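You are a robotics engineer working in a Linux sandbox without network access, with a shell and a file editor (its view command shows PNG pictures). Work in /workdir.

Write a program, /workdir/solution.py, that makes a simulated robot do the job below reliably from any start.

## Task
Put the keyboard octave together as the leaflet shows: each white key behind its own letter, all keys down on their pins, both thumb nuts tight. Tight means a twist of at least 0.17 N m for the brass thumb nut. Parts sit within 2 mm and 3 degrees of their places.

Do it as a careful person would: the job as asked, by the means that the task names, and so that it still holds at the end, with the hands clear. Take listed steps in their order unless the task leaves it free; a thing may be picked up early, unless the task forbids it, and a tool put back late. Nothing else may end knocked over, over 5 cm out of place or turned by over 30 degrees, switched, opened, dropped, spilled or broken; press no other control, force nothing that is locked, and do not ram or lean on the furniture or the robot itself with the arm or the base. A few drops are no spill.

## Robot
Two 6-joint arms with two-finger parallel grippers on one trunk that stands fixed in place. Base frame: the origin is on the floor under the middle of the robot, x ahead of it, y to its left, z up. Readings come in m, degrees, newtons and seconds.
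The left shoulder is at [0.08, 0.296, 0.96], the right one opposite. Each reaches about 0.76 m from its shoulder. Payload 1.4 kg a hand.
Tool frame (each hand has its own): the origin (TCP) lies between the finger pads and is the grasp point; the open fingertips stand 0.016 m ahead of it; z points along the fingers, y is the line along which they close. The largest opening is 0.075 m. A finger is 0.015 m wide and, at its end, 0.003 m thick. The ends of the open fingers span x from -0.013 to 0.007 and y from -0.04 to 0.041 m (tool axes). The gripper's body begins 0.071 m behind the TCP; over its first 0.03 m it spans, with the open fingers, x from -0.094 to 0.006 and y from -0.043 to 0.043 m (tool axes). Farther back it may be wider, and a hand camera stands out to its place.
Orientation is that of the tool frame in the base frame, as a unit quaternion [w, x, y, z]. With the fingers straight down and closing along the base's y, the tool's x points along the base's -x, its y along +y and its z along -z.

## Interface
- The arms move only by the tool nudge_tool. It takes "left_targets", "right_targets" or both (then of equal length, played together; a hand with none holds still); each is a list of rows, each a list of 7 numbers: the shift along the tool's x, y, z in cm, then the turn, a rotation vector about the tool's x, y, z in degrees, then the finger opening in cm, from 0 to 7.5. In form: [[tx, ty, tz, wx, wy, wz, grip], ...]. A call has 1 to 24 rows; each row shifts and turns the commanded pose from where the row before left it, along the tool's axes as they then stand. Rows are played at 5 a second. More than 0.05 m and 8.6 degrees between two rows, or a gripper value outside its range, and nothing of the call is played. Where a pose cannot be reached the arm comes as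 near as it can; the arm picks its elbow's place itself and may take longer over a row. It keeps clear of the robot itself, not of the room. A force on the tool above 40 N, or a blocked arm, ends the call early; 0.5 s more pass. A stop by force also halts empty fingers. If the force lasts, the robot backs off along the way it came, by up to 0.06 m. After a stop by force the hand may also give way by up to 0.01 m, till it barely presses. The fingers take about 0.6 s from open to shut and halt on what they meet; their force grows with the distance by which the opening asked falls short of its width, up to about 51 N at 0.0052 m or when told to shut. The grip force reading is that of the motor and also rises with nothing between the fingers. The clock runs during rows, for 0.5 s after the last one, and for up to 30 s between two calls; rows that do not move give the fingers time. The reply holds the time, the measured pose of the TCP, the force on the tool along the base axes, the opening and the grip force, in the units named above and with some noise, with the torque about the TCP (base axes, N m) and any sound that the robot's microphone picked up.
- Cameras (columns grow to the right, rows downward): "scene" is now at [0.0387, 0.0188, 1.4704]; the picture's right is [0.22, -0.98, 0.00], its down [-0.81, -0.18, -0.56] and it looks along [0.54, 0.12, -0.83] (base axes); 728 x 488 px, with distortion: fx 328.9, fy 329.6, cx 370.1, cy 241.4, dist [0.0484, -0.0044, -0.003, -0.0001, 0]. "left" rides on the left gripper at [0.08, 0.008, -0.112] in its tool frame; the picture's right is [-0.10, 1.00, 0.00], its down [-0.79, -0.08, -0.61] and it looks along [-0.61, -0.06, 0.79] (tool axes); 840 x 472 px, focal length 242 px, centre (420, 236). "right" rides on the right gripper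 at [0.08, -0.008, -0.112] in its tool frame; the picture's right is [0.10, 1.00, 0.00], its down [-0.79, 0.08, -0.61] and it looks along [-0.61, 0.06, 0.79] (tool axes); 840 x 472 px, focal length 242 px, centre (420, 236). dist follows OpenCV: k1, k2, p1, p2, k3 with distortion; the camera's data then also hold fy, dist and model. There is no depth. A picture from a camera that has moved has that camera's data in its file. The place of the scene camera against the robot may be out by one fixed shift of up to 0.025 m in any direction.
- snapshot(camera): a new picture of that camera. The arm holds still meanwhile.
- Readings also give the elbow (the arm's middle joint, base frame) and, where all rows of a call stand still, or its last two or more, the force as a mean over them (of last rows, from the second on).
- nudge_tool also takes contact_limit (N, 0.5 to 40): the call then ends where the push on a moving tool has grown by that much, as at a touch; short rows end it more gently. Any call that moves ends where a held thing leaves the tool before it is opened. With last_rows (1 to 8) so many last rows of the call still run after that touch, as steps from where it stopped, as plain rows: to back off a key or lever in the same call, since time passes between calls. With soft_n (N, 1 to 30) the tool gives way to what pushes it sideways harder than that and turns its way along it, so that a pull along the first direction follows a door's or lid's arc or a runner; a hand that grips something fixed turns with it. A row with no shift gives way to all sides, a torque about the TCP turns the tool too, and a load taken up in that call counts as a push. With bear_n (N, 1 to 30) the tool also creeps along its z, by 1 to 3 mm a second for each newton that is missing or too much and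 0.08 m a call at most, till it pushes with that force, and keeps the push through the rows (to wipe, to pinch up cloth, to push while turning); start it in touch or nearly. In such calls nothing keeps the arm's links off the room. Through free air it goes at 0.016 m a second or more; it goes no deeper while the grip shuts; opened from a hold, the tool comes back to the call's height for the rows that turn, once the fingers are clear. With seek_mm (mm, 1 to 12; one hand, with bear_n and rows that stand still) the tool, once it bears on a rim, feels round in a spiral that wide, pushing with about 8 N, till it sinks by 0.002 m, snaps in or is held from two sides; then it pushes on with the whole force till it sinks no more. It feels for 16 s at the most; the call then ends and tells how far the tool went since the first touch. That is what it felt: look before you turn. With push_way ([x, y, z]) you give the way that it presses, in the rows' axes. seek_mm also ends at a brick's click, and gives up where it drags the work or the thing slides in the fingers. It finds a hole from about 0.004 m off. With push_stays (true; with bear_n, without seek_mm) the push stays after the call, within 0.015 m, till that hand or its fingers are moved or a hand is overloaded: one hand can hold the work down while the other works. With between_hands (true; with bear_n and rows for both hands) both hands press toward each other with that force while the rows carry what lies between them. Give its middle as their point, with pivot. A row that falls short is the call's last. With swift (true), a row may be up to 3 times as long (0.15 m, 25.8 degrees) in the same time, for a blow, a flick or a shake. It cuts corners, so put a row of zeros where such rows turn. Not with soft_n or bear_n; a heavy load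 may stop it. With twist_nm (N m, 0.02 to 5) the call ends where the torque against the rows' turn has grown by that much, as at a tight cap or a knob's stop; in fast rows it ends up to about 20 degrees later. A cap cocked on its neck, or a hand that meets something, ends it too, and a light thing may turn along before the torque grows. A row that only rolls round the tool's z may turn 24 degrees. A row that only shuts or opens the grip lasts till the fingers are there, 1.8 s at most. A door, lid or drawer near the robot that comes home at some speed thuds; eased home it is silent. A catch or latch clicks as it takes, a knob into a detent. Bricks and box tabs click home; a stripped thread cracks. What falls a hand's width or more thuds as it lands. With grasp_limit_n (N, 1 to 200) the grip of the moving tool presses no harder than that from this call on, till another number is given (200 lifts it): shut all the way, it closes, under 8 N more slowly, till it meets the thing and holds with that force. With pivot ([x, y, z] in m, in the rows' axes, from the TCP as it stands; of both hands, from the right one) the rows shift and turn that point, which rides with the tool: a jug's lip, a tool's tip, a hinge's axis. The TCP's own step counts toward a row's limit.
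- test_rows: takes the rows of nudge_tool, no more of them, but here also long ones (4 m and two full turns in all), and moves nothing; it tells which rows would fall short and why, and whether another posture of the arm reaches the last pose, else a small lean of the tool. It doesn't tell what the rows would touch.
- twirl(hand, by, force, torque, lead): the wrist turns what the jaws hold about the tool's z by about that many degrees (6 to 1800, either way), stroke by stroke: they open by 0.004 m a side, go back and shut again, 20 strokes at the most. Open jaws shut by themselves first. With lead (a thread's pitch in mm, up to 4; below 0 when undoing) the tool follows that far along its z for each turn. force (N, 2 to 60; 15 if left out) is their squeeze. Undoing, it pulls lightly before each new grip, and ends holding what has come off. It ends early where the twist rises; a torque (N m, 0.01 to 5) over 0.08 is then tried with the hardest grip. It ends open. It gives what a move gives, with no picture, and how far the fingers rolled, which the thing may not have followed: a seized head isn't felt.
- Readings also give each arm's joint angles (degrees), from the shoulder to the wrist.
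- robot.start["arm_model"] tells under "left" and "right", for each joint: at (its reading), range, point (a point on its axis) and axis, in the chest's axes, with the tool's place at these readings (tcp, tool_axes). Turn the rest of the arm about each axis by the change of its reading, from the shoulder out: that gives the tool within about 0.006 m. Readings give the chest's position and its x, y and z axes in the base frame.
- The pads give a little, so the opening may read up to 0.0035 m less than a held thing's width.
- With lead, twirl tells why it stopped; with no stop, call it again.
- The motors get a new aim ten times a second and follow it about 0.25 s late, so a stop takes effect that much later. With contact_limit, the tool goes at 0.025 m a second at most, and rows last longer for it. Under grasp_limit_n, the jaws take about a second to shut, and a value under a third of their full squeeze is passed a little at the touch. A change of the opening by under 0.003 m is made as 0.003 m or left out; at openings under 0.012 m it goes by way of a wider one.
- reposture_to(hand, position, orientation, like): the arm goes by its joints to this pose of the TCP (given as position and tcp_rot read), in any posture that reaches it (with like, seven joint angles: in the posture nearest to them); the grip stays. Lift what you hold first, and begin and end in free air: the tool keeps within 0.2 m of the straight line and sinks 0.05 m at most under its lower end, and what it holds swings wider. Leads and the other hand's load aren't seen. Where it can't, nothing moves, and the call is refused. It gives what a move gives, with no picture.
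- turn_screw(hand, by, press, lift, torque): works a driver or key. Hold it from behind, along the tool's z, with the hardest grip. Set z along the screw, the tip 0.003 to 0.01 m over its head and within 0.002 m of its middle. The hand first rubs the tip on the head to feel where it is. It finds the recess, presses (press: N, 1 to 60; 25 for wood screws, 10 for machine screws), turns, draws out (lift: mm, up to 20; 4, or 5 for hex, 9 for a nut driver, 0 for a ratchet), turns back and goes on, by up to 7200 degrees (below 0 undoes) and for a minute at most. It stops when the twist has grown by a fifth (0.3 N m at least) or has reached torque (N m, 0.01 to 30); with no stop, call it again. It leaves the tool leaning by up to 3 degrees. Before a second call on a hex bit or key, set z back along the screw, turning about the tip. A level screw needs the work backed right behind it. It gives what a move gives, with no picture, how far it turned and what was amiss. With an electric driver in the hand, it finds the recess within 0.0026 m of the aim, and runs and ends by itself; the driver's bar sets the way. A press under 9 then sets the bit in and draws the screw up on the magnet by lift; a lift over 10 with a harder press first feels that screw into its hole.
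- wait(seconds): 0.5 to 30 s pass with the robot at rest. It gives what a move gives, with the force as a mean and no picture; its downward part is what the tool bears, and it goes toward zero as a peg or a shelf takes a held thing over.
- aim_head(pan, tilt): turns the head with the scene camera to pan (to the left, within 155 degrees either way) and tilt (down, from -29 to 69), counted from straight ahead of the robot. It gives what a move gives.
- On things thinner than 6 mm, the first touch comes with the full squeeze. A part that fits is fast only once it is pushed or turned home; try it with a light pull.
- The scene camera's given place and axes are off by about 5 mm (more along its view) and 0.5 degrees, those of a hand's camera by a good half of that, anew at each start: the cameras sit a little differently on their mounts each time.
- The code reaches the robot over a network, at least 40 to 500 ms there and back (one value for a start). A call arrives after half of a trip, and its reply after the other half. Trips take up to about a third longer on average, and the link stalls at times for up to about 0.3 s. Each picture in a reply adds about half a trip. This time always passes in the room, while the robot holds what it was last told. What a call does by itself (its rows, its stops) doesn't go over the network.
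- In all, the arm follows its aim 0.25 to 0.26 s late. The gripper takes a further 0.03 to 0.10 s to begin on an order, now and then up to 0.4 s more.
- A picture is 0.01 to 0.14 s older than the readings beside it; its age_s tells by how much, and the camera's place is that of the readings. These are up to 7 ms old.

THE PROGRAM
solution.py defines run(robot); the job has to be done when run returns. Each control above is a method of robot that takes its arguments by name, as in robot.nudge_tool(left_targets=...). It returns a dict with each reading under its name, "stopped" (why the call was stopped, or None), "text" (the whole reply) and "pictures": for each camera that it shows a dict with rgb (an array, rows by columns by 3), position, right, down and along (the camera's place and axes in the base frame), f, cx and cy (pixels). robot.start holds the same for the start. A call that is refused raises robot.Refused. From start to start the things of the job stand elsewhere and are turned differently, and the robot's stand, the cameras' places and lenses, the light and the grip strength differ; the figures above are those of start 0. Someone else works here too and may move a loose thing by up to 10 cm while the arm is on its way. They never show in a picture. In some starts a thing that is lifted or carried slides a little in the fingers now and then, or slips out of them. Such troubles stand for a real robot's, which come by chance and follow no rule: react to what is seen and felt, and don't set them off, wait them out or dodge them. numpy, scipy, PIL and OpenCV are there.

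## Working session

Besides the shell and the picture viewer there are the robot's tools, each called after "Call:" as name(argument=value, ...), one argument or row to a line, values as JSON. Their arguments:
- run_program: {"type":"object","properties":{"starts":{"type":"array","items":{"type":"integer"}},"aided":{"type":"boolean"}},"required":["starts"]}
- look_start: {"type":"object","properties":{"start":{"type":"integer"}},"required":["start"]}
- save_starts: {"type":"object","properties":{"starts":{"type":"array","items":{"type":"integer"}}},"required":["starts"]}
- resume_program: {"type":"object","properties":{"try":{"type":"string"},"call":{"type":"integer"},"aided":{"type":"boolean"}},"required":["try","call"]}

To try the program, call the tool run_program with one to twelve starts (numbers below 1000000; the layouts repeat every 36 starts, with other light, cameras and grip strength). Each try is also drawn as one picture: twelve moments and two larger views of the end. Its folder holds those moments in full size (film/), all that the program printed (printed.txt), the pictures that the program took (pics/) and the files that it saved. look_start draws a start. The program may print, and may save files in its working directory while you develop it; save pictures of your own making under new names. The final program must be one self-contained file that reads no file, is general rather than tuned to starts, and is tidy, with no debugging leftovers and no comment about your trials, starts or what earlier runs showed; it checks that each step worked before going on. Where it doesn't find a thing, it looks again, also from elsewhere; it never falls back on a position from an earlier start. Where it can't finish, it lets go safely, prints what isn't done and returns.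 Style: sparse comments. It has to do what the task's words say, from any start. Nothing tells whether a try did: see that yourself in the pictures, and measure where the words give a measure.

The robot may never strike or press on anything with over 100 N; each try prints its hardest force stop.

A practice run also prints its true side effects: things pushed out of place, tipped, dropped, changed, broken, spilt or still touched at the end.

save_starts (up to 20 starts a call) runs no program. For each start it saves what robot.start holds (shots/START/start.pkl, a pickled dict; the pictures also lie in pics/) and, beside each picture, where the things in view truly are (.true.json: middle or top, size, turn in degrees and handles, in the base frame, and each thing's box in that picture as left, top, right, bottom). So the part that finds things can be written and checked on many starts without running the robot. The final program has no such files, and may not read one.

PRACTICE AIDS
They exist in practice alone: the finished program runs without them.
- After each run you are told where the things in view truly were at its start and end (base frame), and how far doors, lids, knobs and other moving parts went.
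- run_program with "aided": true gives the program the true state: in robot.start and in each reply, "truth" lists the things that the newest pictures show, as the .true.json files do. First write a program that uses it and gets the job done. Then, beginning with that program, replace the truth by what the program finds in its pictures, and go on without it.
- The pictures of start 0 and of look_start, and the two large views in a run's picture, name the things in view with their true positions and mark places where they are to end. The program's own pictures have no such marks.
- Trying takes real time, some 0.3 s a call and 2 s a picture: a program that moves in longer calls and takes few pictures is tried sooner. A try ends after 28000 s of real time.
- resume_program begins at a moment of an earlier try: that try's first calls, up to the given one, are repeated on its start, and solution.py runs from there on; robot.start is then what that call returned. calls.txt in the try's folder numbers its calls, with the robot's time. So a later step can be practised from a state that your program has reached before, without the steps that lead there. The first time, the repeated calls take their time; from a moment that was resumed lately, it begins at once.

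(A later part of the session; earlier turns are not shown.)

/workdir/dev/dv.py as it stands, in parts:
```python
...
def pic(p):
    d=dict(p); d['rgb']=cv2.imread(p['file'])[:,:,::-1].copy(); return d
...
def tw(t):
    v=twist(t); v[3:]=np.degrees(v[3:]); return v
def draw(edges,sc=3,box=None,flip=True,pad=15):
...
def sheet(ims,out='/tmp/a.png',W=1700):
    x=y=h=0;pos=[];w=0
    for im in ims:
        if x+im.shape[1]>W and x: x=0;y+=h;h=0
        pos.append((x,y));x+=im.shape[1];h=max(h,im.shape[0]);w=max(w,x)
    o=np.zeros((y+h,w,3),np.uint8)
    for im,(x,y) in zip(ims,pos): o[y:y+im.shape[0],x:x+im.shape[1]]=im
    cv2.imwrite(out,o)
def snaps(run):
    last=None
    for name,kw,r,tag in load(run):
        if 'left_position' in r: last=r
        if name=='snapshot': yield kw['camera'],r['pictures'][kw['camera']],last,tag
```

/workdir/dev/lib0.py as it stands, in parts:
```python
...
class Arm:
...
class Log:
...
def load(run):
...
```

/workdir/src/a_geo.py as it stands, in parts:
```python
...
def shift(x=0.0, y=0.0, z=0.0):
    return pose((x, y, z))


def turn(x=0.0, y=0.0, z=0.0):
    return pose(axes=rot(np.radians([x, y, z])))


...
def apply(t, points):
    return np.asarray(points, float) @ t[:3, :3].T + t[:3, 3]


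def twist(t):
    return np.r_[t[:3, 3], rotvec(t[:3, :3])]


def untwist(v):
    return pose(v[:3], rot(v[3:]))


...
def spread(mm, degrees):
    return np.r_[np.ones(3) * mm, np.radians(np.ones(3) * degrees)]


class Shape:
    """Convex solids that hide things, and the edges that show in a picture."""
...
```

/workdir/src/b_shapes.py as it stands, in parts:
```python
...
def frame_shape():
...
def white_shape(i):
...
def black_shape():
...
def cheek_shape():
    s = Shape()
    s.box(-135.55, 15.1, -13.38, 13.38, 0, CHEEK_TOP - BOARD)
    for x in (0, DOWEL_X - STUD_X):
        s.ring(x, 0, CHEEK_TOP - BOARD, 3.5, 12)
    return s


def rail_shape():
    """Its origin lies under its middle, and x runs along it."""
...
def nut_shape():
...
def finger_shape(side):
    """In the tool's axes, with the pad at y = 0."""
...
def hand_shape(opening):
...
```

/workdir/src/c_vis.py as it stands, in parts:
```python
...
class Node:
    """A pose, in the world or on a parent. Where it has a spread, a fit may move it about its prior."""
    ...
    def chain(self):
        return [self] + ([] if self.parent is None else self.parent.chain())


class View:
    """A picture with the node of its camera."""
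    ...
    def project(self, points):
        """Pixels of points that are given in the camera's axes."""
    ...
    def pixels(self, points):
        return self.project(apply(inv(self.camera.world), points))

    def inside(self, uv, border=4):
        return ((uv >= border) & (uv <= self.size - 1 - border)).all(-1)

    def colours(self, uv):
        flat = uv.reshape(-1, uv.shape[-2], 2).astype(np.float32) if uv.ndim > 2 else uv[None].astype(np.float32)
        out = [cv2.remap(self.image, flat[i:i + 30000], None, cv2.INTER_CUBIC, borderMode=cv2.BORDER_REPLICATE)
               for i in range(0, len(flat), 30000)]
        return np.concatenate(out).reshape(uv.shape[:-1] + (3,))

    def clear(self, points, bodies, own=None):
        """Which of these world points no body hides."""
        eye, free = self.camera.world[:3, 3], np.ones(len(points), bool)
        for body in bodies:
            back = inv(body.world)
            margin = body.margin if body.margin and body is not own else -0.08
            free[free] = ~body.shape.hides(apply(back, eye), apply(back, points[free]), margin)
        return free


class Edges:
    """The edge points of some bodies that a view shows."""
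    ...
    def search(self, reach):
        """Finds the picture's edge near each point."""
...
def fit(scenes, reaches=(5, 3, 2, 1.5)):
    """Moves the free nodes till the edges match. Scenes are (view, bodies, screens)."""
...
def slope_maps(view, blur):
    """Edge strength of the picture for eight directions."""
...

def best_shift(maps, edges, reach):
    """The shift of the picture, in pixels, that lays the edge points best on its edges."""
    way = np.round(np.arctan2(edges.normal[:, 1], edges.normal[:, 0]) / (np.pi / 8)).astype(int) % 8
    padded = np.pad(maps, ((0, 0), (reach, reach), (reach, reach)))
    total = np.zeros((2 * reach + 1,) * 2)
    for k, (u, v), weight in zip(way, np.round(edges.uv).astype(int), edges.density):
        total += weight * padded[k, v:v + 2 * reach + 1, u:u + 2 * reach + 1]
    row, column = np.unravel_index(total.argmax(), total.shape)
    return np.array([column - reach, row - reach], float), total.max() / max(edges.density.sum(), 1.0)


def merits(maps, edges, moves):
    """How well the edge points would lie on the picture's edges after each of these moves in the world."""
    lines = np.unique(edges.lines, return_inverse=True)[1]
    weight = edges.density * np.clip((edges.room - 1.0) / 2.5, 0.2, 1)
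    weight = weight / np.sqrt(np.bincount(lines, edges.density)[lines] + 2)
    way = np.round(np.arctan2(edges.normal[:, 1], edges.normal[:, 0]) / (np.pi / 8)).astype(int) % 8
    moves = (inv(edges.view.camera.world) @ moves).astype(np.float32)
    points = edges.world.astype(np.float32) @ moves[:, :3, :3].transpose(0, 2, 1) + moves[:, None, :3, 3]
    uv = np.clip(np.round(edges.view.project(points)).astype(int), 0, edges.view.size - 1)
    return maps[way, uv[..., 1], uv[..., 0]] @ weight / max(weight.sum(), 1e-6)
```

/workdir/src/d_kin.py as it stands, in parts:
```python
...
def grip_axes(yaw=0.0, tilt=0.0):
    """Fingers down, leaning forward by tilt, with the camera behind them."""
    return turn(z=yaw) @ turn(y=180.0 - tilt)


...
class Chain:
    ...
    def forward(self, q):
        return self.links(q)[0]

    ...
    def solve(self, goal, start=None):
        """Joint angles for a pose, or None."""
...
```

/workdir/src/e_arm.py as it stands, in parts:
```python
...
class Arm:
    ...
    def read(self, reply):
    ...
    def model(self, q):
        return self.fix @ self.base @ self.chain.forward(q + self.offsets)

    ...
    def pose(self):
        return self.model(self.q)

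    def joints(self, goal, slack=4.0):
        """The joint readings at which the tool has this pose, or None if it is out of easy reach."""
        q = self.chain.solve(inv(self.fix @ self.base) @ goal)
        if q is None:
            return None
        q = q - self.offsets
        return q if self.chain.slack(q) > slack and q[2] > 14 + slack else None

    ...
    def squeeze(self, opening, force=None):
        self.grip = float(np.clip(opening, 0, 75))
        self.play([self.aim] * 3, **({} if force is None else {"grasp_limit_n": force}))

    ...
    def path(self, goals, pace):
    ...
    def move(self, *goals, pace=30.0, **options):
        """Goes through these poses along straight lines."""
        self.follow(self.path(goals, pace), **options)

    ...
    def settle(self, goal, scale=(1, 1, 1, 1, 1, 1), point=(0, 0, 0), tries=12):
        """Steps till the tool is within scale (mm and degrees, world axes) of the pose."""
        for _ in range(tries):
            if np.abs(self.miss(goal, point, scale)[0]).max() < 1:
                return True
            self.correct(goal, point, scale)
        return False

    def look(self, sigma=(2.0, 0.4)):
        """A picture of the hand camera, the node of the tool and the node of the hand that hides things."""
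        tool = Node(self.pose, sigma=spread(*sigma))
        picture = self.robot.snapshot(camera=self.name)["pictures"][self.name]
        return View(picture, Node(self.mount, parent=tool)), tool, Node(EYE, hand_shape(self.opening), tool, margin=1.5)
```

```bash
cd /workdir && cat > /tmp/v.py <<'E'
exec(open('/workdir/dev/dv.py').read())
L=load(10); st=L[0][2]
class R: start=st
for h in('left','right'):
    A=Arm(R,h); T=A.chain.forward(A.aim); aim=A.aim.copy(); D=[[] for i in range(6)]
    for n,kw,r,tag in L[1:]:
        if n=='reposture_to' and kw['hand']==h: break
        if h+'_targets' not in kw: continue
        aims=[]
        for row in kw[h+'_targets']:
            T=T@untwist(np.r_[np.array(row[:3])*10,np.radians(row[3:6])]); aim=A.chain.solve(T,aim); aims.append(aim)
        q0=A.q; A.read(r)
        if tag=='step':
            for j in range(6): D[j].append((aims[-2][j]-q0[j],A.q[j]-q0[j],aims[-2][j]-aims[-1][j],len(aims)))
    for j in range(6):
        d=np.array(D[j]); act=np.abs(d[:,2])>0.3; print(h,j,'idle n %d std %.3f'%((~act).sum(),d[~act,1].std()))
        d=d[act]; d=d[np.argsort(d[:,0])]; print('   ',' '.join('%.2f:%.2f'%(a,b) for a,b,_,_ in d))
E
OMP_NUM_THREADS=1 python3 /tmp/v.py
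```

```text
left 0 idle n 106 std 0.059
    
left 1 idle n 40 std 0.025
    -3.07:-0.27 -2.82:-0.63 -2.80:-0.06 -2.76:-0.61 -2.70:-0.25 -2.64:-0.55 -2.59:-0.07 -2.57:-0.08 -2.52:-0.30 -2.51:-0.17 -2.42:-0.19 -2.41:0.02 -2.30:-0.08 -2.29:-0.04 -2.28:-0.04 -2.25:-0.82 -2.23:-0.02 -2.23:-0.08 -2.23:-0.03 -2.21:-0.19 -2.16:-0.33 -2.13:-0.20 -2.05:0.03 -2.02:-0.27 -1.99:-0.03 -1.99:-0.00 -1.96:-0.07 -1.90:-0.06 -1.88:-0.02 -1.84:-0.04 -1.83:-0.00 -1.74:-0.33 -1.53:-0.02 1.43:-0.02 1.62:-0.00 1.62:0.27 1.64:-0.01 1.68:-0.03 1.78:0.30 1.79:0.06 1.81:0.13 1.81:0.09 1.81:0.28 1.85:0.02 1.89:0.01 1.95:0.03 2.01:0.06 2.01:-0.05 2.02:0.24 2.02:0.01 2.04:0.06 2.04:0.37 2.10:0.01 2.14:0.43 2.15:-0.00 2.16:0.02 2.16:0.35 2.17:0.06 2.18:0.10 2.21:0.47 2.22:0.18 2.29:0.12 2.33:0.27 2.34:0.52 2.42:0.45 2.71:0.72
left 2 idle n 106 std 0.038
    
left 3 idle n 50 std 0.045
    -2.77:-0.36 -2.50:-0.58 -2.37:-0.22 -2.26:-0.09 -2.23:-0.26 -2.16:-0.29 -2.10:-0.08 -2.06:-0.50 -2.05:-0.33 -1.94:-0.16 -1.83:-0.04 -1.82:-0.22 -1.80:-0.25 -1.78:-0.11 -1.75:-0.09 -1.74:-0.17 -1.71:-0.13 -1.69:-0.13 -1.65:-0.13 -1.65:-0.16 -1.56:-0.01 -1.54:-0.14 -1.52:0.01 1.23:0.10 1.26:0.09 1.27:-0.05 1.31:0.06 1.33:0.09 1.34:0.03 1.41:0.01 1.45:0.07 1.46:0.12 1.46:0.18 1.46:0.07 1.50:0.05 1.54:-0.02 1.57:-0.01 1.60:0.23 1.65:0.30 1.66:0.23 1.75:0.23 1.75:-0.00 1.80:0.40 1.80:0.03 1.81:0.25 1.81:0.10 1.90:0.39 1.93:0.11 1.98:0.13 1.99:0.21 2.01:0.17 2.07:0.23 2.25:0.62 2.26:0.06 2.32:0.20 2.33:0.41
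left 4 idle n 25 std 0.038
    -1.82:-0.33 -1.81:-0.30 -1.77:-0.12 -1.73:-0.27 -1.73:-0.19 -1.68:-0.28 -1.68:-0.20 -1.66:-0.19 -1.65:-0.10 -1.63:-0.17 -1.60:-0.31 -1.58:-0.04 -1.57:-0.11 -1.53:-0.16 -1.53:-0.22 -1.53:-0.12 -1.51:-0.17 -1.49:-0.06 -1.49:-0.21 -1.46:-0.09 -1.46:-0.20 -1.45:-0.11 -1.42:-0.13 -1.41:-0.04 -1.40:-0.18 -1.39:0.00 -1.38:-0.21 -1.32:-0.02 -1.32:-0.15 -1.26:-0.11 -1.25:-0.06 -1.23:-0.09 -1.15:-0.01 -1.12:-0.10 1.31:0.10 1.35:0.12 1.37:0.20 1.38:0.08 1.38:0.04 1.40:0.10 1.40:0.17 1.42:-0.02 1.42:0.08 1.43:0.01 1.43:0.10 1.43:0.07 1.45:0.04 1.45:0.15 1.45:0.05 1.45:0.10 1.46:0.00 1.48:0.07 1.48:0.13 1.51:0.11 1.51:0.19 1.52:0.10 1.52:0.19 1.54:0.10 1.55:0.09 1.56:0.11 1.57:0.31 1.59:0.19 1.60:0.11 1.62:0.17 1.62:0.24 1.63:0.12 1.63:0.18 1.65:0.08 1.66:0.28 1.67:0.26 1.68:0.24 1.70:0.28 1.71:0.16 1.73:0.17 1.75:0.23 1.77:0.20 1.82:0.23 1.86:0.12 1.87:0.21 1.89:0.32 2.06:0.47
left 5 idle n 53 std 0.030
    -1.46:-0.25 -1.39:-0.19 -1.35:-0.31 -1.35:-0.37 -1.31:-0.32 -1.29:-0.18 -1.29:-0.24 -1.28:-0.12 -1.25:-0.18 -1.24:-0.21 -1.20:-0.19 -1.17:-0.06 -1.16:-0.01 -1.15:0.01 -1.13:-0.17 -1.13:-0.10 -1.13:-0.04 -1.10:-0.07 -1.10:-0.19 -1.09:-0.11 -1.09:-0.20 -1.08:-0.03 -1.01:0.02 -1.01:-0.05 -0.99:0.01 -0.94:-0.09 -0.89:0.01 0.85:0.03 0.85:0.05 0.85:0.07 0.87:0.00 0.90:0.09 0.93:0.02 0.95:-0.00 1.00:0.20 1.00:0.20 1.01:-0.04 1.02:0.01 1.08:0.01 1.09:0.28 1.09:0.02 1.10:0.10 1.10:0.30 1.14:0.14 1.15:0.13 1.16:0.23 1.19:0.19 1.21:0.32 1.23:0.20 1.24:0.24 1.27:0.21 1.29:0.20 1.29:0.21
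right 0 idle n 60 std 0.045
    
right 1 idle n 26 std 0.022
    -3.04:-0.50 -3.00:-0.17 -2.98:-0.34 -2.85:0.02 -2.78:-0.16 -2.77:-0.05 -2.70:-0.25 -2.65:-0.11 -2.63:-0.03 -2.63:-0.10 -2.55:-0.21 -2.52:-0.07 -2.49:-0.01 -2.47:-0.01 -2.45:-0.11 -2.42:-0.05 -2.32:-0.00 -2.20:-0.05 -2.07:-0.02 -2.04:-0.00 -1.89:-0.02 1.66:-0.01 1.74:0.06 1.86:0.11 1.90:0.01 2.00:0.16 2.13:0.04 2.15:0.23 2.19:0.02 2.24:0.44 2.25:0.05 2.40:0.01 2.56:0.26 2.59:0.24
right 2 idle n 60 std 0.020
    
right 3 idle n 19 std 0.010
    -1.81:-0.43 -1.73:-0.21 -1.53:-0.01 -1.52:-0.37 -1.51:-0.19 -1.47:-0.32 -1.40:-0.15 -1.37:-0.10 -1.36:-0.19 -1.32:-0.12 -1.32:-0.07 -1.26:-0.00 -1.24:-0.07 -1.16:0.01 -1.12:-0.12 1.40:-0.01 1.46:0.01 1.50:0.05 1.52:0.21 1.54:0.12 1.55:0.07 1.57:0.01 1.57:0.20 1.63:0.09 1.65:0.27 1.67:0.21 1.68:0.21 1.69:0.33 1.71:0.17 1.74:-0.00 1.74:0.01 1.76:0.07 1.80:0.28 1.81:0.09 1.83:0.29 1.86:0.10 1.92:0.29 1.94:0.35 1.97:0.31 2.31:0.56 2.34:0.30
right 4 idle n 11 std 0.026
    -1.94:-0.49 -1.60:-0.38 -1.49:-0.21 -1.41:-0.19 -1.41:-0.08 -1.41:-0.28 -1.41:-0.31 -1.40:-0.22 -1.36:-0.10 -1.29:-0.19 -1.28:-0.29 -1.27:-0.18 -1.24:-0.25 -1.23:-0.11 -1.22:-0.36 -1.20:-0.09 -1.18:-0.10 -1.18:-0.26 -1.16:-0.11 -1.12:-0.06 -1.11:-0.19 -1.09:-0.10 -1.02:-0.01 -1.01:-0.00 -1.01:-0.10 -0.97:-0.20 -0.92:-0.02 -0.80:0.03 1.20:0.18 1.23:0.19 1.26:0.05 1.31:0.13 1.36:0.10 1.40:0.19 1.41:0.01 1.42:0.07 1.43:0.11 1.44:0.09 1.51:0.19 1.51:0.14 1.53:0.17 1.57:0.21 1.59:0.37 1.61:0.28 1.64:0.19 1.66:0.21 1.70:0.30 1.82:0.58 1.83:0.38
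right 5 idle n 35 std 0.025
    -1.51:-0.20 -1.47:-0.33 -1.43:-0.32 -1.41:-0.25 -1.41:-0.20 -1.38:-0.20 -1.29:-0.02 -1.17:0.00 -1.14:-0.10 -1.09:0.03 -1.09:-0.10 -1.06:-0.05 -1.03:-0.13 0.88:0.00 0.99:0.06 1.04:0.28 1.08:-0.00 1.17:0.11 1.24:0.06 1.27:0.11 1.29:0.13 1.32:0.10 1.35:0.17 1.36:0.19 1.42:0.15
```

```bash
cd /workdir && python3 - <<'E'
s=open('src/c_vis.py').read()
a=s.index('def best_shift'); b=s.index('def merits')
s=s[:a]+s[b:]
s=s.replace('''    moves = (inv(edges.view.camera.world) @ moves).astype(np.float32)
    points = edges.world.astype(np.float32) @ moves[:, :3, :3].transpose(0, 2, 1) + moves[:, None, :3, 3]
    uv = np.clip(np.round(edges.view.project(points)).astype(int), 0, edges.view.size - 1)
    return maps[way, uv[..., 1], uv[..., 0]] @ weight / max(weight.sum(), 1e-6)
''','''    u, v = edges.view.landing(edges.world, moves)
    return maps[way, v, u] @ weight / max(weight.sum(), 1e-6)


def moves_about(centre, steps):
    """Moves in the world, from rows of shifts (mm) and turns (degrees) in the axes of the pose centre."""
    moves = np.tile(EYE, (len(steps), 1, 1))
    moves[:, :3, 3], moves[:, :3, :3] = steps[:, :3], Rotation.from_rotvec(steps[:, 3:], degrees=True).as_matrix()
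    return centre @ moves @ inv(centre)


def grid(*spans):
    """All combinations of (reach, step) along six axes."""
    axes = [np.arange(-(reach // step), reach // step + 1) * step if reach else [0.0] for reach, step in spans]
    return np.stack(np.meshgrid(*axes), -1).reshape(-1, 6)


def peaks(steps, values, gap, count):
    """The best rows of steps that differ by gap somewhere."""
    out, values = [], values.copy()
    while len(out) < count and values.max() > -np.inf:
        out.append(values.argmax())
        values[(np.abs(steps - steps[out[-1]]) < gap).all(1)] = -np.inf
    return out
''')
s=s.replace('''    def inside(self, uv''','''    def landing(self, points, moves):
        """Columns and rows of world points after each of these moves."""
        moves = (inv(self.camera.world) @ moves).astype(np.float32)
        points = points.astype(np.float32) @ moves[:, :3, :3].transpose(0, 2, 1) + moves[:, None, :3, 3]
        uv = np.clip(np.round(self.project(points)).astype(int), 0, self.size - 1)
        return uv[..., 0], uv[..., 1]

    def inside(self, uv''')
s=s.replace('''    def clear(self, points''','''    def shows(self, points, screens):
        local = apply(inv(self.camera.world), points)
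        return (local[:, 2] > 20) & self.inside(self.project(local)) & self.clear(points, screens)

    def tints(self, table, screens=()):
        """Lightness, red over green and green over blue, as logarithms against the colour at these table points."""
        base = np.median(self.colours(self.pixels(table[self.shows(table, screens)])), axis=0)
        mix = np.array([[1 / 3, 1 / 3, 1 / 3], [1, -1, 0], [0, 1, -1]], np.float32)
        return np.log((np.maximum(self.image, 0) + 6) / (base + 6)) @ mix.T

    def clear(self, points''')
open('src/c_vis.py','w').write(s)
E
cat > src/f_see.py <<'E'


# ---------------------------------------------------------------- finding things with the hand cameras

def plane(x0, x1, y0, y1, z, step):
    x, y = np.meshgrid(np.arange(x0, x1 + 0.01, step), np.arange(y0, y1 + 0.01, step))
    return np.c_[x.ravel(), y.ravel(), np.full(x.size, z)]


def feltness(tints):
    return np.clip((tints[..., 1] - tints[..., 2] - 0.25) / 0.3, 0, 1)


FELT_SPOTS = np.vstack([plane(x, x, -75, 75, FELT, 15) for x in (-52, -41, -2, 6, 55, 65, 76)])
BARE_SPOTS = np.vstack([plane(x, x, -90, 90, BOARD, 15) for x in (-64, -28, -16, 20, 40, 90)]
                       + [plane(-50, 80, y, y, BOARD, 10) for y in (-90, 90)])


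def find_hand(view, tool, frame, screens, sigma):
    """Places the tool's node by the bare frame, from a guess that may be out by several sigma (mm, degrees)."""
    random, centre = np.random.default_rng(0), pose(tool.world[:3, 3])
    felt = feltness(view.tints(apply(frame.world, plane(-200, 100, -350, 350, 0, 15)), screens))
    spots = [apply(frame.world, s) for s in (FELT_SPOTS, BARE_SPOTS)]
    spots = [s[view.shows(s, screens)] for s in spots]
    edges, scale = Edges(view, [frame], screens), np.repeat(sigma, 3) * [1, 1, 0.6, 1, 1, 1]
    steps = random.normal(size=(6000, 6))
    for blur, jump in ((6, 0.5), (4, 0.4), (3, 0.3), (2, 0.2), (1.5, 0.12), (1.2, 0.08), (1.0, 0)):
        moves, soft = moves_about(centre, steps * scale), cv2.GaussianBlur(felt, (0, 0), blur)
        inside, outside = (soft[view.landing(s, moves)[::-1]].mean(1) for s in spots)
        value = inside - outside - 0.004 * (steps ** 2).sum(1)
        if blur < 3:
            value += merits(slope_maps(view, blur), edges, moves)
        if jump:
            best = steps[np.argsort(-value)[:100]]
            steps = np.repeat(best, 20, 0) + random.multivariate_normal(
                np.zeros(6), 0.3 * np.cov(best.T) + np.eye(6) * (jump / 3) ** 2, 2000)
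    found = []
    for i in peaks(steps, value, 0.3, 4):
        tool.local = inv(moves[i]) @ tool.prior
        fit([(view, [frame], screens)], (5, 3, 2, 1.5))
        found.append((frame.score, tool.local))
    frame.score, tool.local = max(found, key=lambda item: item[0])


def find(view, body, others, screens, spans, tries=3):
    """Searches round the body's pose, as far as spans says along its axes, and fits it there."""
    start, steps = body.local, grid(*spans)
    edges = Edges(view, [body], list(others) + list(screens))
    body.score = body.seen = 0.0
    if len(edges.uv) < 12:
        return
    centre = body.world @ shift(*np.vstack(body.shape.corners).mean(0) * [1, 1, 0])
    moves = moves_about(centre, steps)
    maps, reach = slope_maps(view, 1.2), np.maximum([span[0] for span in spans], 1e-6)
    value = np.concatenate([merits(maps, edges, moves[i:i + 2000]) for i in range(0, len(moves), 2000)])
    value -= 0.01 * ((steps / reach) ** 2).sum(1)
    world, found = body.world, []
    for i in peaks(steps, value, np.array([2.6 * span[1] for span in spans]) + 1e-6, tries):
        if value[i] < value.max() - 0.1:
            break
        body.local = body.prior = start @ inv(world) @ moves[i] @ world
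        fit([(view, [body], list(others) + list(screens))], (3, 2, 1.5))
        found.append((body.score + 0.5 * value[i], body.score, body.seen, body.local))
    _, body.score, body.seen, body.local = max(found, key=lambda item: item[0])


def fit_mount(arm, shots):
    """Finds how the camera sits on the hand from pictures of the fingers. Shots are (view, opening)."""
    tool = Node(shift(z=2 * TABLE))
    camera = Node(arm.mount, parent=tool, sigma=np.r_[2.0, 2.0, 3.0, np.radians([0.4] * 3)])
    scenes, cameras = [], [view.camera for view, _ in shots]
    for view, opening in shots:
        view.camera = camera
        scenes.append((view, [Node(shift(y=side * opening / 2), finger_shape(side), tool) for side in (1, -1)], []))
    steps = grid((5, 1), (5, 1), (8, 1), (0, 0), (0, 0), (0, 0))
    moves = moves_about(tool.world, steps)
    value = sum(merits(slope_maps(scene[0], 1.0), Edges(*scene), moves) for scene in scenes)
    camera.local = shift(*-steps[value.argmax(), :3]) @ camera.local
    fit(scenes, (3, 2, 1.5))
    arm.mount = camera.local
    for (view, _), own in zip(shots, cameras):
        view.camera, own.local = own, arm.mount


def fit_arm(arm, sights):
    """Sets the arm's errors from pairs of joint readings and tool poses that its camera saw."""
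    scale = np.r_[np.full(6, 3.0), 18, 18, 10, np.radians([0.5, 0.5, 0.7])]
    middle, arm.fix = shift(450, 0, 800), EYE

    def misses(x):
        arm.offsets, arm.base = x[:6] * scale[:6], middle @ untwist(x[6:] * scale[6:]) @ inv(middle)
        return np.concatenate([twist(inv(arm.model(q)) @ seen) / spread(1.0, 0.25) for q, seen in sights])

    x = np.zeros(12)
    for k in range(5):
        miss = misses(x)
        jac = np.stack([(misses(x + 0.01 * e) - miss) * 100 for e in np.eye(12)], 1)
        weight = 1 / (1 + (miss / 2) ** 2 * (k > 1))
        x -= np.linalg.solve(jac.T @ (jac * weight[:, None]) + np.eye(12), jac.T @ (weight * miss) + x)
    return misses(x)
E
cat > /tmp/v.py <<'E'
exec(open('/workdir/dev/dv.py').read())
LY=pickle.load(open('/workdir/dev/layouts.pkl','rb')); L=load(7)
class R: start=L[0][2]
rng=np.random.default_rng(1)
S=list(snaps(7)); A=Arm(R,'right')
shots=[]
for i in (35,36,37,38,39,40,41,42,43,53,56,57,60):
    h,p,r,tag=S[i]; A.read(r); out=[]
    for k in range(3):
        frame=Node(shift(*rng.normal(size=2)*18,rng.normal()*5)@LY[5][1],frame_shape())
        tool=Node(A.pose,sigma=spread(20,4)); v=View(pic(p),Node(A.mount,parent=tool)); hand=Node(EYE,hand_shape(A.opening),tool,margin=1.5)
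        t=time.time(); find_hand(v,tool,frame,[hand],(17,3.2))
        out.append('%.2f %s'%(frame.score,tw(inv(A.pose)@LY[5][1]@inv(frame.world)@tool.world).round(1)))
    print(i,' | '.join(out),'%.1fs'%(time.time()-t))
E
OMP_NUM_THREADS=1 python3 /tmp/v.py
```

```text
35 0.96 [ 2.6 -4.9  2.7  2.8  0.1 -2.3] | 0.96 [ 2.6 -4.9  2.7  2.8  0.2 -2.3] | 0.96 [ 2.6 -4.9  2.7  2.8  0.1 -2.3] 1.1s
36 0.93 [-1.9 -1.4  0.6  1.2 -3.  -2.5] | 0.94 [-1.9 -1.3  0.5  1.2 -3.  -2.5] | 0.93 [-1.9 -1.3  0.5  1.2 -3.  -2.5] 0.6s
37 0.93 [ 0.3 -3.1  0.3  1.5  2.5 -3.2] | 0.93 [ 0.4 -3.1  0.3  1.5  2.5 -3.1] | 0.93 [ 0.3 -3.2  0.3  1.5  2.5 -3.2] 1.1s
38 0.87 [-2.2 -4.4  2.5  1.7 -2.  -2.7] | 0.87 [-2.1 -4.3  2.5  1.7 -2.1 -2.7] | 0.86 [-2.2 -4.4  2.5  1.7 -2.  -2.7] 0.9s
39 0.88 [ 0.7 -4.5  2.7  2.7 -0.8 -2.9] | 0.88 [ 0.7 -4.5  2.7  2.7 -0.8 -2.9] | 0.88 [ 0.7 -4.5  2.7  2.7 -0.8 -2.9] 0.8s
40 0.94 [ 2.4 -1.4  3.3  2.3  2.1 -3.1] | 0.95 [ 2.4 -1.4  3.3  2.3  2.1 -3.1] | 0.95 [ 2.4 -1.4  3.3  2.3  2.1 -3.1] 1.1s
41 0.87 [-0.6 -2.2  1.5  0.  -2.  -3.3] | 0.73 [ 3.9  1.   4.5 -0.5 -3.6 -2.6] | 0.88 [-0.7 -2.2  1.5  0.1 -1.9 -3.3] 0.4s
42 0.89 [ 0.4 -3.5  1.9  2.2 -0.5 -3.2] | 0.89 [ 0.5 -3.4  1.9  2.2 -0.5 -3.2] | 0.61 [ 1.1 -7.7  4.9 -0.2 -0.3 -2.6] 0.9s
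43 0.89 [ 1.5 -5.5  1.6  2.3 -0.2 -3. ] | 0.93 [ 2.2 -3.7  2.3  2.6 -0.6 -3. ] | 0.91 [ 2.  -5.2  1.9  2.4 -0.4 -2.9] 0.9s
53 0.86 [-3.9 -4.2 -0.4  1.4 -2.3 -2.6] | 0.93 [-3.5 -3.6  0.9  1.3 -2.5 -2.5] | 0.93 [-3.6 -3.6  0.9  1.3 -2.4 -2.5] 0.6s
56 0.89 [-3.4 -3.5  1.7  1.9 -2.1 -2.8] | 0.90 [-3.6 -3.6  2.   1.8 -2.1 -2.9] | 0.89 [-3.4 -3.5  1.7  1.9 -2.1 -2.8] 1.0s
57 0.87 [ 17.7 -26.6 -17.2  -1.9   0.4  -4. ] | 0.87 [-0.8 -8.7  0.6  2.8  0.6 -3.2] | 0.88 [ 17.7 -26.5 -17.3  -1.9   0.4  -4. ] 0.8s
60 0.94 [-4.3 -5.8  3.8  2.5 -1.3 -2.6] | 0.94 [-4.3 -5.8  3.8  2.5 -1.3 -2.6] | 0.94 [-4.3 -5.8  3.8  2.5 -1.3 -2.6] 0.8s
```

```bash
cd /workdir && cat > dev/ex.py <<'E'
exec(open('/workdir/dev/dv.py').read())
from lib0 import Log
SH={**{i:white_shape(i) for i in range(7)},'black':black_shape(),'cheek':cheek_shape(),'rail':rail_shape(),'nut':nut_shape(),'frame':frame_shape()}
LY=pickle.load(open('/workdir/dev/layouts.pkl','rb'))
_n=[0]
def show(name,scene):
    e=Edges(*scene); e.search(1.5); _n[0]+=1
    if len(e.uv)>3: cv2.imwrite('d%03d_%s.jpg'%(_n[0],name),draw(e,2),[1,92])
def grasp(s,tilt,tip,yaw=0):
    return shift(s,0,tip)@grip_axes(yaw,tilt)@shift(-6,0,-17)
def calibrate(A,frame,home):
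    side=1 if A.name=='left' else -1; shots=[]; sights=[]
    c=frame.world[:3,3]; aim=np.degrees(np.arctan2(c[1]-300*side,c[0]-60))
    for dx,dy,dz,yaw,tilt,op in [(0,0,150,0,15,75),(-20,40,130,-25,25,30),(-30,-40,130,25,5,75),(10,20,120,-10,35,14),(-40,0,170,40,10,50),(-20,0,130,-40,10,75)]:
        for back in range(0,200,20):
            g=shift(c[0],c[1],TABLE)@turn(z=aim*0.6)@shift(dx-30-back,dy,dz)@grip_axes(yaw,tilt)
            if A.joints(g) is not None: break
        A.grip=op; A.move(g); v,tool,hand=A.look((20,4)); shots.append((v,tool,hand,A.q,A.opening))
    fit_mount(A,[(s[0],s[4]) for s in shots])
    for v,tool,hand,q,op in shots:
        if sights: fit_arm(A,sights)
        tool.local=tool.prior=A.model(q); find_hand(v,tool,frame,[hand],(17,3.2) if len(sights)<2 else (5,1.2)); fit([(v,[frame],[hand])],(2,1.5,1.5))
        print(A.name,'cal %.2f %d'%(frame.score,frame.seen),end='; ')
        if frame.score>0.75: sights.append((q,tool.local))
    m=fit_arm(A,sights).reshape(-1,6)*[1,1,1,.25,.25,.25]
    print('\n',A.offsets,tw(A.base),'res',m.std(0),'mount',tw(A.mount))
def travel(A,goal,z=850):
    up=lambda t: shift(z=max(0,z-t[2,3]))@t
    A.move(up(A.pose),up(goal),goal)
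def pick(A,part,G,width,others,force=200):
    A.fix=EYE; A.grip=60; travel(A,shift(z=45)@part.world@G)
    for h,sp in ((45,10),(18,2)):
        if h<45: A.grip=width+18; A.move(shift(z=h)@part.world@G)
        v,tool,hand=A.look(); tool.sigma=None; part.sigma=np.r_[8,8,2.5,np.radians([.4,.4,8])]; p0=part.world
        find(v,part,others,[hand],[(sp,1),(sp,1),(0,0),(0,0),(0,0),(sp*.6,1)]); print('see %.2f'%part.score,tw(inv(p0)@part.world)); show('see',(v,[part],others+[hand])); part.sigma=None
    g=part.world@G; A.move(g,pace=10); A.settle(g,(1.5,1,.7,1,1,1)); A.squeeze(0,force); print('grip',A.opening,A.reply[A.name+'_grip_force'],tw(inv(g)@A.pose))
    local=inv(A.pose)@part.world; A.move(shift(z=30)@A.pose,pace=12)
    part.local=inv(G)@shift((G@local)[0,3],0,(G@local)[2,3]); part.prior=part.local.copy(); part.sigma=np.r_[2,.5,2,np.radians([.5,2,.5])]
    v,tool,hand=A.look(); tool.sigma=None; part.parent=tool; fit([(v,[part],[hand])],(5,3,2,1.5,1.5)); show('held',(v,[part],[hand]))
    print('held %.2f'%part.score,tw(inv(part.prior)@part.local),np.sqrt(np.diag(part.cov))*[1,1,1,57,57,57])
def sight(A,part,frame,placed,B=None,name='s',wide=False):
    v,tool,hand=A.look(); part.parent=tool
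    sc=[(v,[frame,part]+placed,[hand])]; fit(sc,(5,3,2,1.5) if wide else (2.5,1.5,1.5)); A.fix=tool.local@inv(A.pose)@A.fix; show(name,sc[0])
    own=part.world; sco=(frame.score,part.score); both=None
    if B is not None:
        keep=part.local,tool.local
        w,t2,h2=B.look(); s2=(w,[frame]+placed,[h2,hand,part]); sg=tool.sigma; tool.sigma=None; ps=part.sigma; part.sigma=None; fit([s2],(5,3,2,1.5)); B.fix=t2.local@inv(B.pose)@B.fix; tool.sigma=sg; part.sigma=ps
        sc.append((w,[frame,part]+placed,[h2,hand])); fit(sc,(2.5,1.5,1.5,1.5)); show(name+'B',sc[1]); both=part.world
        part.local,tool.local=keep
    return own,both,sco
E
cat > solution.py <<'E'
exec(open('/workdir/dev/ex.py').read())
def run(robot):
    robot=Log(robot); cam,F,tp=LY[5]; frame=Node(F,SH['frame']); parts=[Node(T,SH[k]) for k,T in tp]
    L,R=Arm(robot,'left'),Arm(robot,'right')
    calibrate(L,frame,0); travel(L,shift(330,330,880)@grip_axes(0,10)); calibrate(R,frame,0)
    placed=[]
    for i,s in ((0,-24),(1,-45),(2,-24)):
        part=parts[i]; G=grasp(s,20,4); others=[p for p in parts if p is not part]+[frame]
        T=F@shift(PIN_X,WHITE_Y[i],FELT)
        for dy in range(150,260,10):
            o=shift(-45,-dy,85)@pose(T[:3,3])@grip_axes(70,30)
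            if R.joints(o) is not None: break
        R.move(o)
        pick(L,part,G,TAILS[i],others)
        goal=lambda h: T@shift(z=h)@inv(part.local)
        travel(L,goal(36),860); own,both,sc=sight(L,part,frame,placed,None,wide=True)
        L.move(goal(26),pace=8); pt=part.local[:3,3]; scale=(.35,.35,.7,1,1,.25)
        for k in range(4):
            own,both,sc=sight(L,part,frame,placed,R); e=tw(inv(T)@own); print('hover',e,'both',tw(inv(T)@both),np.round(sc,2))
            if k and np.abs(e[:2]).max()<.5: break
            L.settle(goal(25),scale,pt)
        for h in (23,21,19):
            L.settle(goal(h),(.5,.5,.7,1,1,.4),pt,6); own,both,sc=sight(L,part,frame,placed,R); print(h,tw(inv(T)@own),'both',tw(inv(T)@both),np.round(sc,2),L.force,'slip',tw(inv(part.prior)@part.local))
        for h in (11,6,0.5):
            L.move(goal(h),pace=5,learn=False); own,both,sc=sight(L,part,frame,placed,R); print(h,tw(inv(T)@own),'both',tw(inv(T)@both),np.round(sc,2),L.force,'slip',tw(inv(part.prior)@part.local))
            if h==11: L.settle(goal(h),(3,3,2,1,1,.25),pt,6)
        L.squeeze(TAILS[i]+5); L.move(shift(z=40)@L.pose,pace=10); L.grip=60; L.move(shift(-20,0,10)@L.pose)
        part.parent=frame; part.local=part.prior=inv(F)@T; part.sigma=np.r_[2,2,3,np.radians([1,2,1])]
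        own,both,sc=sight(L,Node(EYE,Shape()) if 0 else Node(shift(z=-500),SH['nut']),frame,placed+[part],None,'end'); print('END',tw(inv(T)@part.world),'%.2f'%part.score)
        part.sigma=None; placed.append(part)
E
```

```text
(no output)
```

Call:
run_program(
  starts=[5],
)

```text
start 5: the program ran to its end; ended at 253 s after 225 calls; force stops 0; side effects: none; picture: runs/011_start5/film.png
truly, at the start (base frame, m): red dot key middle [0.336, 0.336, 0.748], turned -90.0 degrees; orange dot key middle [0.522, 0.404, 0.748], turned -94.0 degrees; yellow dot key middle [0.323, 0.448, 0.748], turned -84.0 degrees; green dot key middle [0.323, 0.294, 0.748], turned -91.0 degrees; teal dot key middle [0.514, 0.349, 0.748], turned -94.0 degrees; blue dot key middle [0.518, 0.303, 0.748], turned -91.0 degrees; purple dot key middle [0.309, 0.396, 0.748], turned -91.0 degrees; black key middle [0.301, -0.04, 0.754], turned -91.0 degrees; black key middle [0.352, -0.076, 0.754], turned -94.0 degrees; black key middle [0.289, -0.133, 0.754], turned -79.0 degrees; black key middle [0.294, -0.173, 0.754], turned -89.0 degrees; black key middle [0.314, -0.253, 0.754], turned -67.0 degrees; cheek block middle [0.499, -0.044, 0.751], turned -94.0 degrees; cheek block middle [0.506, -0.134, 0.751], turned -89.0 degrees; stop rail middle [0.241, 0.147, 0.746], turned 80.0 degrees; brass thumb nut middle [0.432, -0.221, 0.747], turned -104.0 degrees
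truly, at the end (base frame, m): red dot key middle [0.46, 0.191, 0.773], turned -90.0 degrees; orange dot key middle [0.46, 0.167, 0.773], turned -90.0 degrees; yellow dot key middle [0.458, 0.142, 0.786], turned -92.0 degrees; green dot key middle [0.323, 0.294, 0.748], turned -91.0 degrees; teal dot key middle [0.514, 0.349, 0.748], turned -94.0 degrees; blue dot key middle [0.518, 0.303, 0.748], turned -91.0 degrees; purple dot key middle [0.309, 0.396, 0.748], turned -91.0 degrees; black key middle [0.301, -0.04, 0.754], turned -91.0 degrees; black key middle [0.352, -0.076, 0.754], turned -94.0 degrees; black key middle [0.289, -0.133, 0.754], turned -79.0 degrees; black key middle [0.294, -0.173, 0.754], turned -89.0 degrees; black key middle [0.314, -0.253, 0.754], turned -67.0 degrees; cheek block middle [0.499, -0.044, 0.751], turned -94.0 degrees; cheek block middle [0.506, -0.134, 0.751], turned -89.0 degrees; stop rail middle [0.241, 0.147, 0.746], turned 80.0 degrees; brass thumb nut middle [0.432, -0.221, 0.747], turned -104.0 degrees
.86 0.99]
23 [ 0.47  0.33 23.84 -0.41 -0.04 -0.01] both [ 0.65  0.31 23.64 -0.39 -0.17 -0.04] [0.87 0.98] [-1.6  0.6 -0.9] slip [-0.37  0.06  0.51 -0.1   0.1  -0.04]
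21 [ 1.24  0.08 23.34 -0.43 -0.12  0.04] both [ 1.44  0.05 23.16 -0.37 -0.32  0.02] [0.86 0.98] [-2.3  1.2 -0.8] slip [-0.34  0.08  0.51 -0.07  0.03 -0.03]
19 [ 2.2  -0.18 23.35 -0.39 -0.31 -0.06] both [ 2.38 -0.25 23.18 -0.38 -0.44 -0.08] [0.85 0.98] [-1.9  0.8  0.4] slip [-0.34  0.08  0.54 -0.07  0.01 -0.04]
11 [ 3.33  0.49 13.74 -0.15 -0.62  0.08] both [ 3.66  0.49 13.47 -0.11 -0.81  0.11] [0.86 0.98] [-0.5 -0.2  0.1] slip [-0.34  0.15  0.46 -0.05  0.06 -0.  ]
6 [ 3.41  0.06  8.56 -0.09 -0.59  0.19] both [ 3.8  -0.01  8.56 -0.04 -0.89  0.16] [0.86 0.98] [-0.3  0.4 -0.8] slip [-0.34  0.14  0.3  -0.03  0.14 -0.  ]
0.5 [ 3.49  0.11  3.89 -0.17 -0.86  0.22] both [ 3.93 -0.01  3.44 -0.13 -0.96  0.17] [0.88 0.98] [-2.8  1.1 -0.4] slip [-0.3   0.21  0.56 -0.02  0.01  0.03]
END [-0.87  0.64  0.07 -0.57  0.2   0.52] 0.75
see 0.98 [-2.31 -1.59 -0.92 -0.01  0.11  0.32]
see 0.98 [-0.02  0.18  0.   -0.02  0.07  0.14]
grip 11.9 50.0 [-0.19  0.43  0.6   0.09  0.01  0.14]
held 0.95 [ 0.35  0.05  0.33 -0.01 -0.06  0.16] [0.19 0.22 0.29 0.47 0.22 0.11]
hover [ 0.11 -1.16 26.93 -0.09  0.04 -0.07] both [ 0.3  -1.3  26.63 -0.05 -0.05 -0.11] [0.85 0.96]
hover [ 0.42  1.01 24.87  0.34 -0.08 -0.03] both [ 0.56  1.12 24.68  0.27 -0.19 -0.06] [0.85 0.96]
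hover [ 0.05 -0.36 24.85 -0.11  0.09 -0.06] both [ 0.19 -0.26 24.59 -0.17 -0.04 -0.06] [0.82 0.98]
23 [ 1.1  -0.01 23.34  0.02 -0.16  0.03] both [ 1.24  0.02 23.19  0.03 -0.31 -0.01] [0.79 0.96] [-1.1  0.9 -0.7] slip [ 0.32  0.03  0.51 -0.   -0.13  0.02]
21 [ 1.1  -0.58 23.36  0.03 -0.18  0.01] both [ 1.2  -0.5  23.21  0.02 -0.3   0.01] [0.83 0.97] [-2.   1.7  2. ] slip [ 0.33  0.    0.5   0.   -0.14  0.01]
19 [ 1.54 -0.98 23.75  0.3   0.03  0.05] both [ 1.82 -1.07 23.38  0.18 -0.09 -0.08] [0.85 0.97] [-5.7  1.6  1.7] slip [ 0.33  0.03  0.52 -0.01 -0.16  0.03]
11 [ 3.83 -1.92 23.84  0.17 -0.44 -0.1 ] both [ 4.07 -1.91 23.4  -0.03 -0.61 -0.18] [0.88 0.97] [ 3.2 -2.   4.9] slip [ 0.29  0.05  0.54 -0.01 -0.12  0.03]
6 [ 4.76 -2.09 23.95 -0.24 -1.39 -0.11] both [ 5.   -2.08 23.47 -0.43 -1.53 -0.19] [0.89 0.97] [-2.  -0.4  6.5] slip [ 0.32  0.06  0.61 -0.02 -0.2   0.04]
0.5 [ 5.08 -2.15 23.92 -0.33 -1.53 -0.11] both [ 5.29 -2.16 23.55 -0.45 -1.64 -0.18] [0.9  0.96] [-2.6  0.6  8.1] slip [ 0.32  0.06  0.62 -0.02 -0.22  0.04]
END [-0.71 -0.85 -0.54  0.18  0.53 -0.48] 0.41
```

```bash
cd /workdir/runs/011_start5 && head -32 printed.txt; ls d0*; cat > /tmp/v.py <<'E'
exec(open('/workdir/dev/dv.py').read())
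fs=sorted(glob.glob('/workdir/runs/011_start5/d0*'))
sheet([cv2.imread(f) for f in fs if os.path.basename(f)[:4] in sys.argv[1:]],W=2000)
E
python3 /tmp/v.py d009 d010
```

```text
left cal 0.94 702; left cal 0.93 644; left cal 0.93 579; left cal 0.92 743; left cal 0.92 612; left cal 0.96 563; 
 [-0.98 -0.17  0.09 -4.29 -2.7   0.97] [-14.83   3.36   0.04   0.25  -0.17   0.18] res [0.3  0.53 0.3  0.21 0.08 0.08] mount [  81.36   10.37 -112.2   -28.4   -31.02   91.71]
right cal 0.90 657; right cal 0.93 868; right cal 0.90 344; right cal 0.91 811; right cal 0.88 383; right cal 0.95 741; 
 [ 0.62 -0.19  0.31  0.9   2.44 -2.54] [ 8.46 -0.99 -5.6  -0.19 -0.36  0.04] res [0.39 0.48 0.62 0.22 0.18 0.09] mount [  81.14   -6.92 -110.02  -30.39  -28.07   81.42]
see 1.00 [-2.   -1.62 -0.77  0.02 -0.01  0.02]
see 0.97 [ 0.19 -0.17 -0.04  0.04  0.01  0.02]
grip 11.9 50.3 [-0.15 -0.15  0.6   0.21 -0.13 -0.12]
held 0.96 [-0.09  0.03 -0.02  0.13  0.25  0.04] [0.2  0.21 0.35 0.38 0.25 0.12]
hover [ 0.19 -1.32 25.37 -0.11 -0.08 -0.19] both [ 0.09 -1.26 25.81 -0.1  -0.12 -0.16] [0.91 0.95]
hover [ 0.73  0.44 25.48  0.23 -0.13 -0.02] both [ 0.67  0.58 25.66  0.25 -0.18  0.01] [0.89 0.95]
hover [ 0.31 -0.2  24.9  -0.07 -0.07 -0.1 ] both [ 0.15 -0.16 25.47 -0.07 -0.1  -0.08] [0.91 0.96]
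23 [-0.21 -0.07 23.11 -0.02 -0.09 -0.02] both [-0.41 -0.07 23.35 -0.02  0.03 -0.03] [0.9  0.96] [-2.7  1.6 -0.4] slip [-0.01  0.03  0.37  0.17 -0.01 -0.04]
21 [ 0.98 -0.23 23.06 -0.02 -0.3  -0.03] both [ 0.81 -0.21 23.22 -0.05 -0.16 -0.05] [0.92 0.96] [1.5 0.1 0.1] slip [-0.02  0.03  0.36  0.18 -0.01 -0.05]
19 [ 1.44 -0.45 22.93  0.03 -0.41  0.11] both [ 1.18 -0.48 23.36  0.07 -0.31  0.15] [0.91 0.95] [-3.9  1.   0.9] slip [-0.04  0.01  0.27  0.2   0.04 -0.06]
11 [ 2.21 -0.47 23.84  0.34 -0.54  0.18] both [ 2.31 -0.51 23.66  0.32 -0.57  0.17] [0.85 0.94] [-1.8  0.4  6. ] slip [-0.06 -0.01  0.19  0.21  0.09 -0.08]
6 [ 3.5  -0.11  7.81 -0.39 -0.25  0.02] both [ 3.62  0.05  7.59 -0.51 -0.28 -0.03] [0.94 0.98] [-1.1  0.9  0. ] slip [-0.01  0.02  0.2   0.1   0.15 -0.02]
0.5 [ 4.03 -0.05  1.91 -0.32 -1.01 -0.04] both [ 3.84 -0.06  2.06 -0.26 -0.87 -0.05] [0.94 0.94] [ 1.9 -0.8 -0.1] slip [0.01 0.08 0.4  0.07 0.05 0.02]
END [-0.01  0.42 -0.11  0.02 -0.7   0.02] 0.81
see 0.98 [ 0.68 -1.5   0.28 -0.04  0.05 -0.2 ]
see 0.99 [-0.39  0.29  0.16 -0.05  0.1   0.05]
grip 14.0 49.9 [-0.11  0.54  0.18 -0.22 -0.2   0.04]
held 0.99 [-0.32  0.11  0.42 -0.03  0.1   0.09] [0.18 0.22 0.29 0.4  0.18 0.1 ]
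hover [-1.16  1.01 24.19 -0.23  0.36  0.09] both [-0.91  1.01 23.99 -0.22  0.2   0.09] [0.88 0.99]
hover [ 0.71  0.36 24.74 -0.42  0.01  0.01] both [ 0.91  0.33 24.51 -0.38 -0.12  0.01] [0.85 0.98]
hover [-0.56 -0.27 24.53 -0.58  0.15 -0.06] both [-0.37 -0.31 24.35 -0.55  0.01 -0.09] [0.88 0.98]
hover [ 0.26  0.39 25.7  -0.41 -0.04 -0.01] both [ 0.51  0.38 25.43 -0.33 -0.2   0.  ] [0.86 0.99]
23 [ 0.47  0.33 23.84 -0.41 -0.04 -0.01] both [ 0.65  0.31 23.64 -0.39 -0.17 -0.04] [0.87 0.98] [-1.6  0.6 -0.9] slip [-0.37  0.06  0.51 -0.1   0.1  -0.04]
21 [ 1.24  0.08 23.34 -0.43 -0.12  0.04] both [ 1.44  0.05 23.16 -0.37 -0.32  0.02] [0.86 0.98] [-2.3  1.2 -0.8] slip [-0.34  0.08  0.51 -0.07  0.03 -0.03]
19 [ 2.2  -0.18 23.35 -0.39 -0.31 -0.06] both [ 2.38 -0.25 23.18 -0.38 -0.44 -0.08] [0.85 0.98] [-1.9  0.8  0.4] slip [-0.34  0.08  0.54 -0.07  0.01 -0.04]
11 [ 3.33  0.49 13.74 -0.15 -0.62  0.08] both [ 3.66  0.49 13.47 -0.11 -0.81  0.11] [0.86 0.98] [-0.5 -0.2  0.1] slip [-0.34  0.15  0.46 -0.05  0.06 -0.  ]
6 [ 3.41  0.06  8.56 -0.09 -0.59  0.19] both [ 3.8  -0.01  8.56 -0.04 -0.89  0.16] [0.86 0.98] [-0.3  0.4 -0.8] slip [-0.34  0.14  0.3  -0.03  0.14 -0.  ]
0.5 [ 3.49  0.11  3.89 -0.17 -0.86  0.22] both [ 3.93 -0.01  3.44 -0.13 -0.96  0.17] [0.88 0.98] [-2.8  1.1 -0.4] slip [-0.3   0.21  0.56 -0.02  0.01  0.03]
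d001_see.jpg
d002_see.jpg
d003_held.jpg
d004_s.jpg
d005_s.jpg
d006_sB.jpg
d007_s.jpg
d008_sB.jpg
d009_s.jpg
d010_sB.jpg
d011_s.jpg
d012_sB.jpg
d013_s.jpg
d014_sB.jpg
d015_s.jpg
d016_sB.jpg
d017_s.jpg
d018_sB.jpg
d019_s.jpg
d020_sB.jpg
d021_s.jpg
d022_sB.jpg
d023_end.jpg
d024_see.jpg
d025_see.jpg
d026_held.jpg
d027_s.jpg
d028_s.jpg
d029_sB.jpg
d030_s.jpg
d031_sB.jpg
d032_s.jpg
d033_sB.jpg
d034_s.jpg
d035_sB.jpg
d036_s.jpg
d037_sB.jpg
d038_s.jpg
d039_sB.jpg
d040_s.jpg
d041_sB.jpg
d042_s.jpg
d043_sB.jpg
d044_s.jpg
d045_sB.jpg
d046_s.jpg
d047_sB.jpg
d048_end.jpg
d049_see.jpg
d050_see.jpg
d051_held.jpg
d052_s.jpg
d053_s.jpg
d054_sB.jpg
d055_s.jpg
d056_sB.jpg
d057_s.jpg
d058_sB.jpg
d059_s.jpg
d060_sB.jpg
d061_s.jpg
d062_sB.jpg
d063_s.jpg
d064_sB.jpg
d065_s.jpg
d066_sB.jpg
d067_s.jpg
d068_sB.jpg
d069_s.jpg
d070_sB.jpg
d071_end.jpg
```

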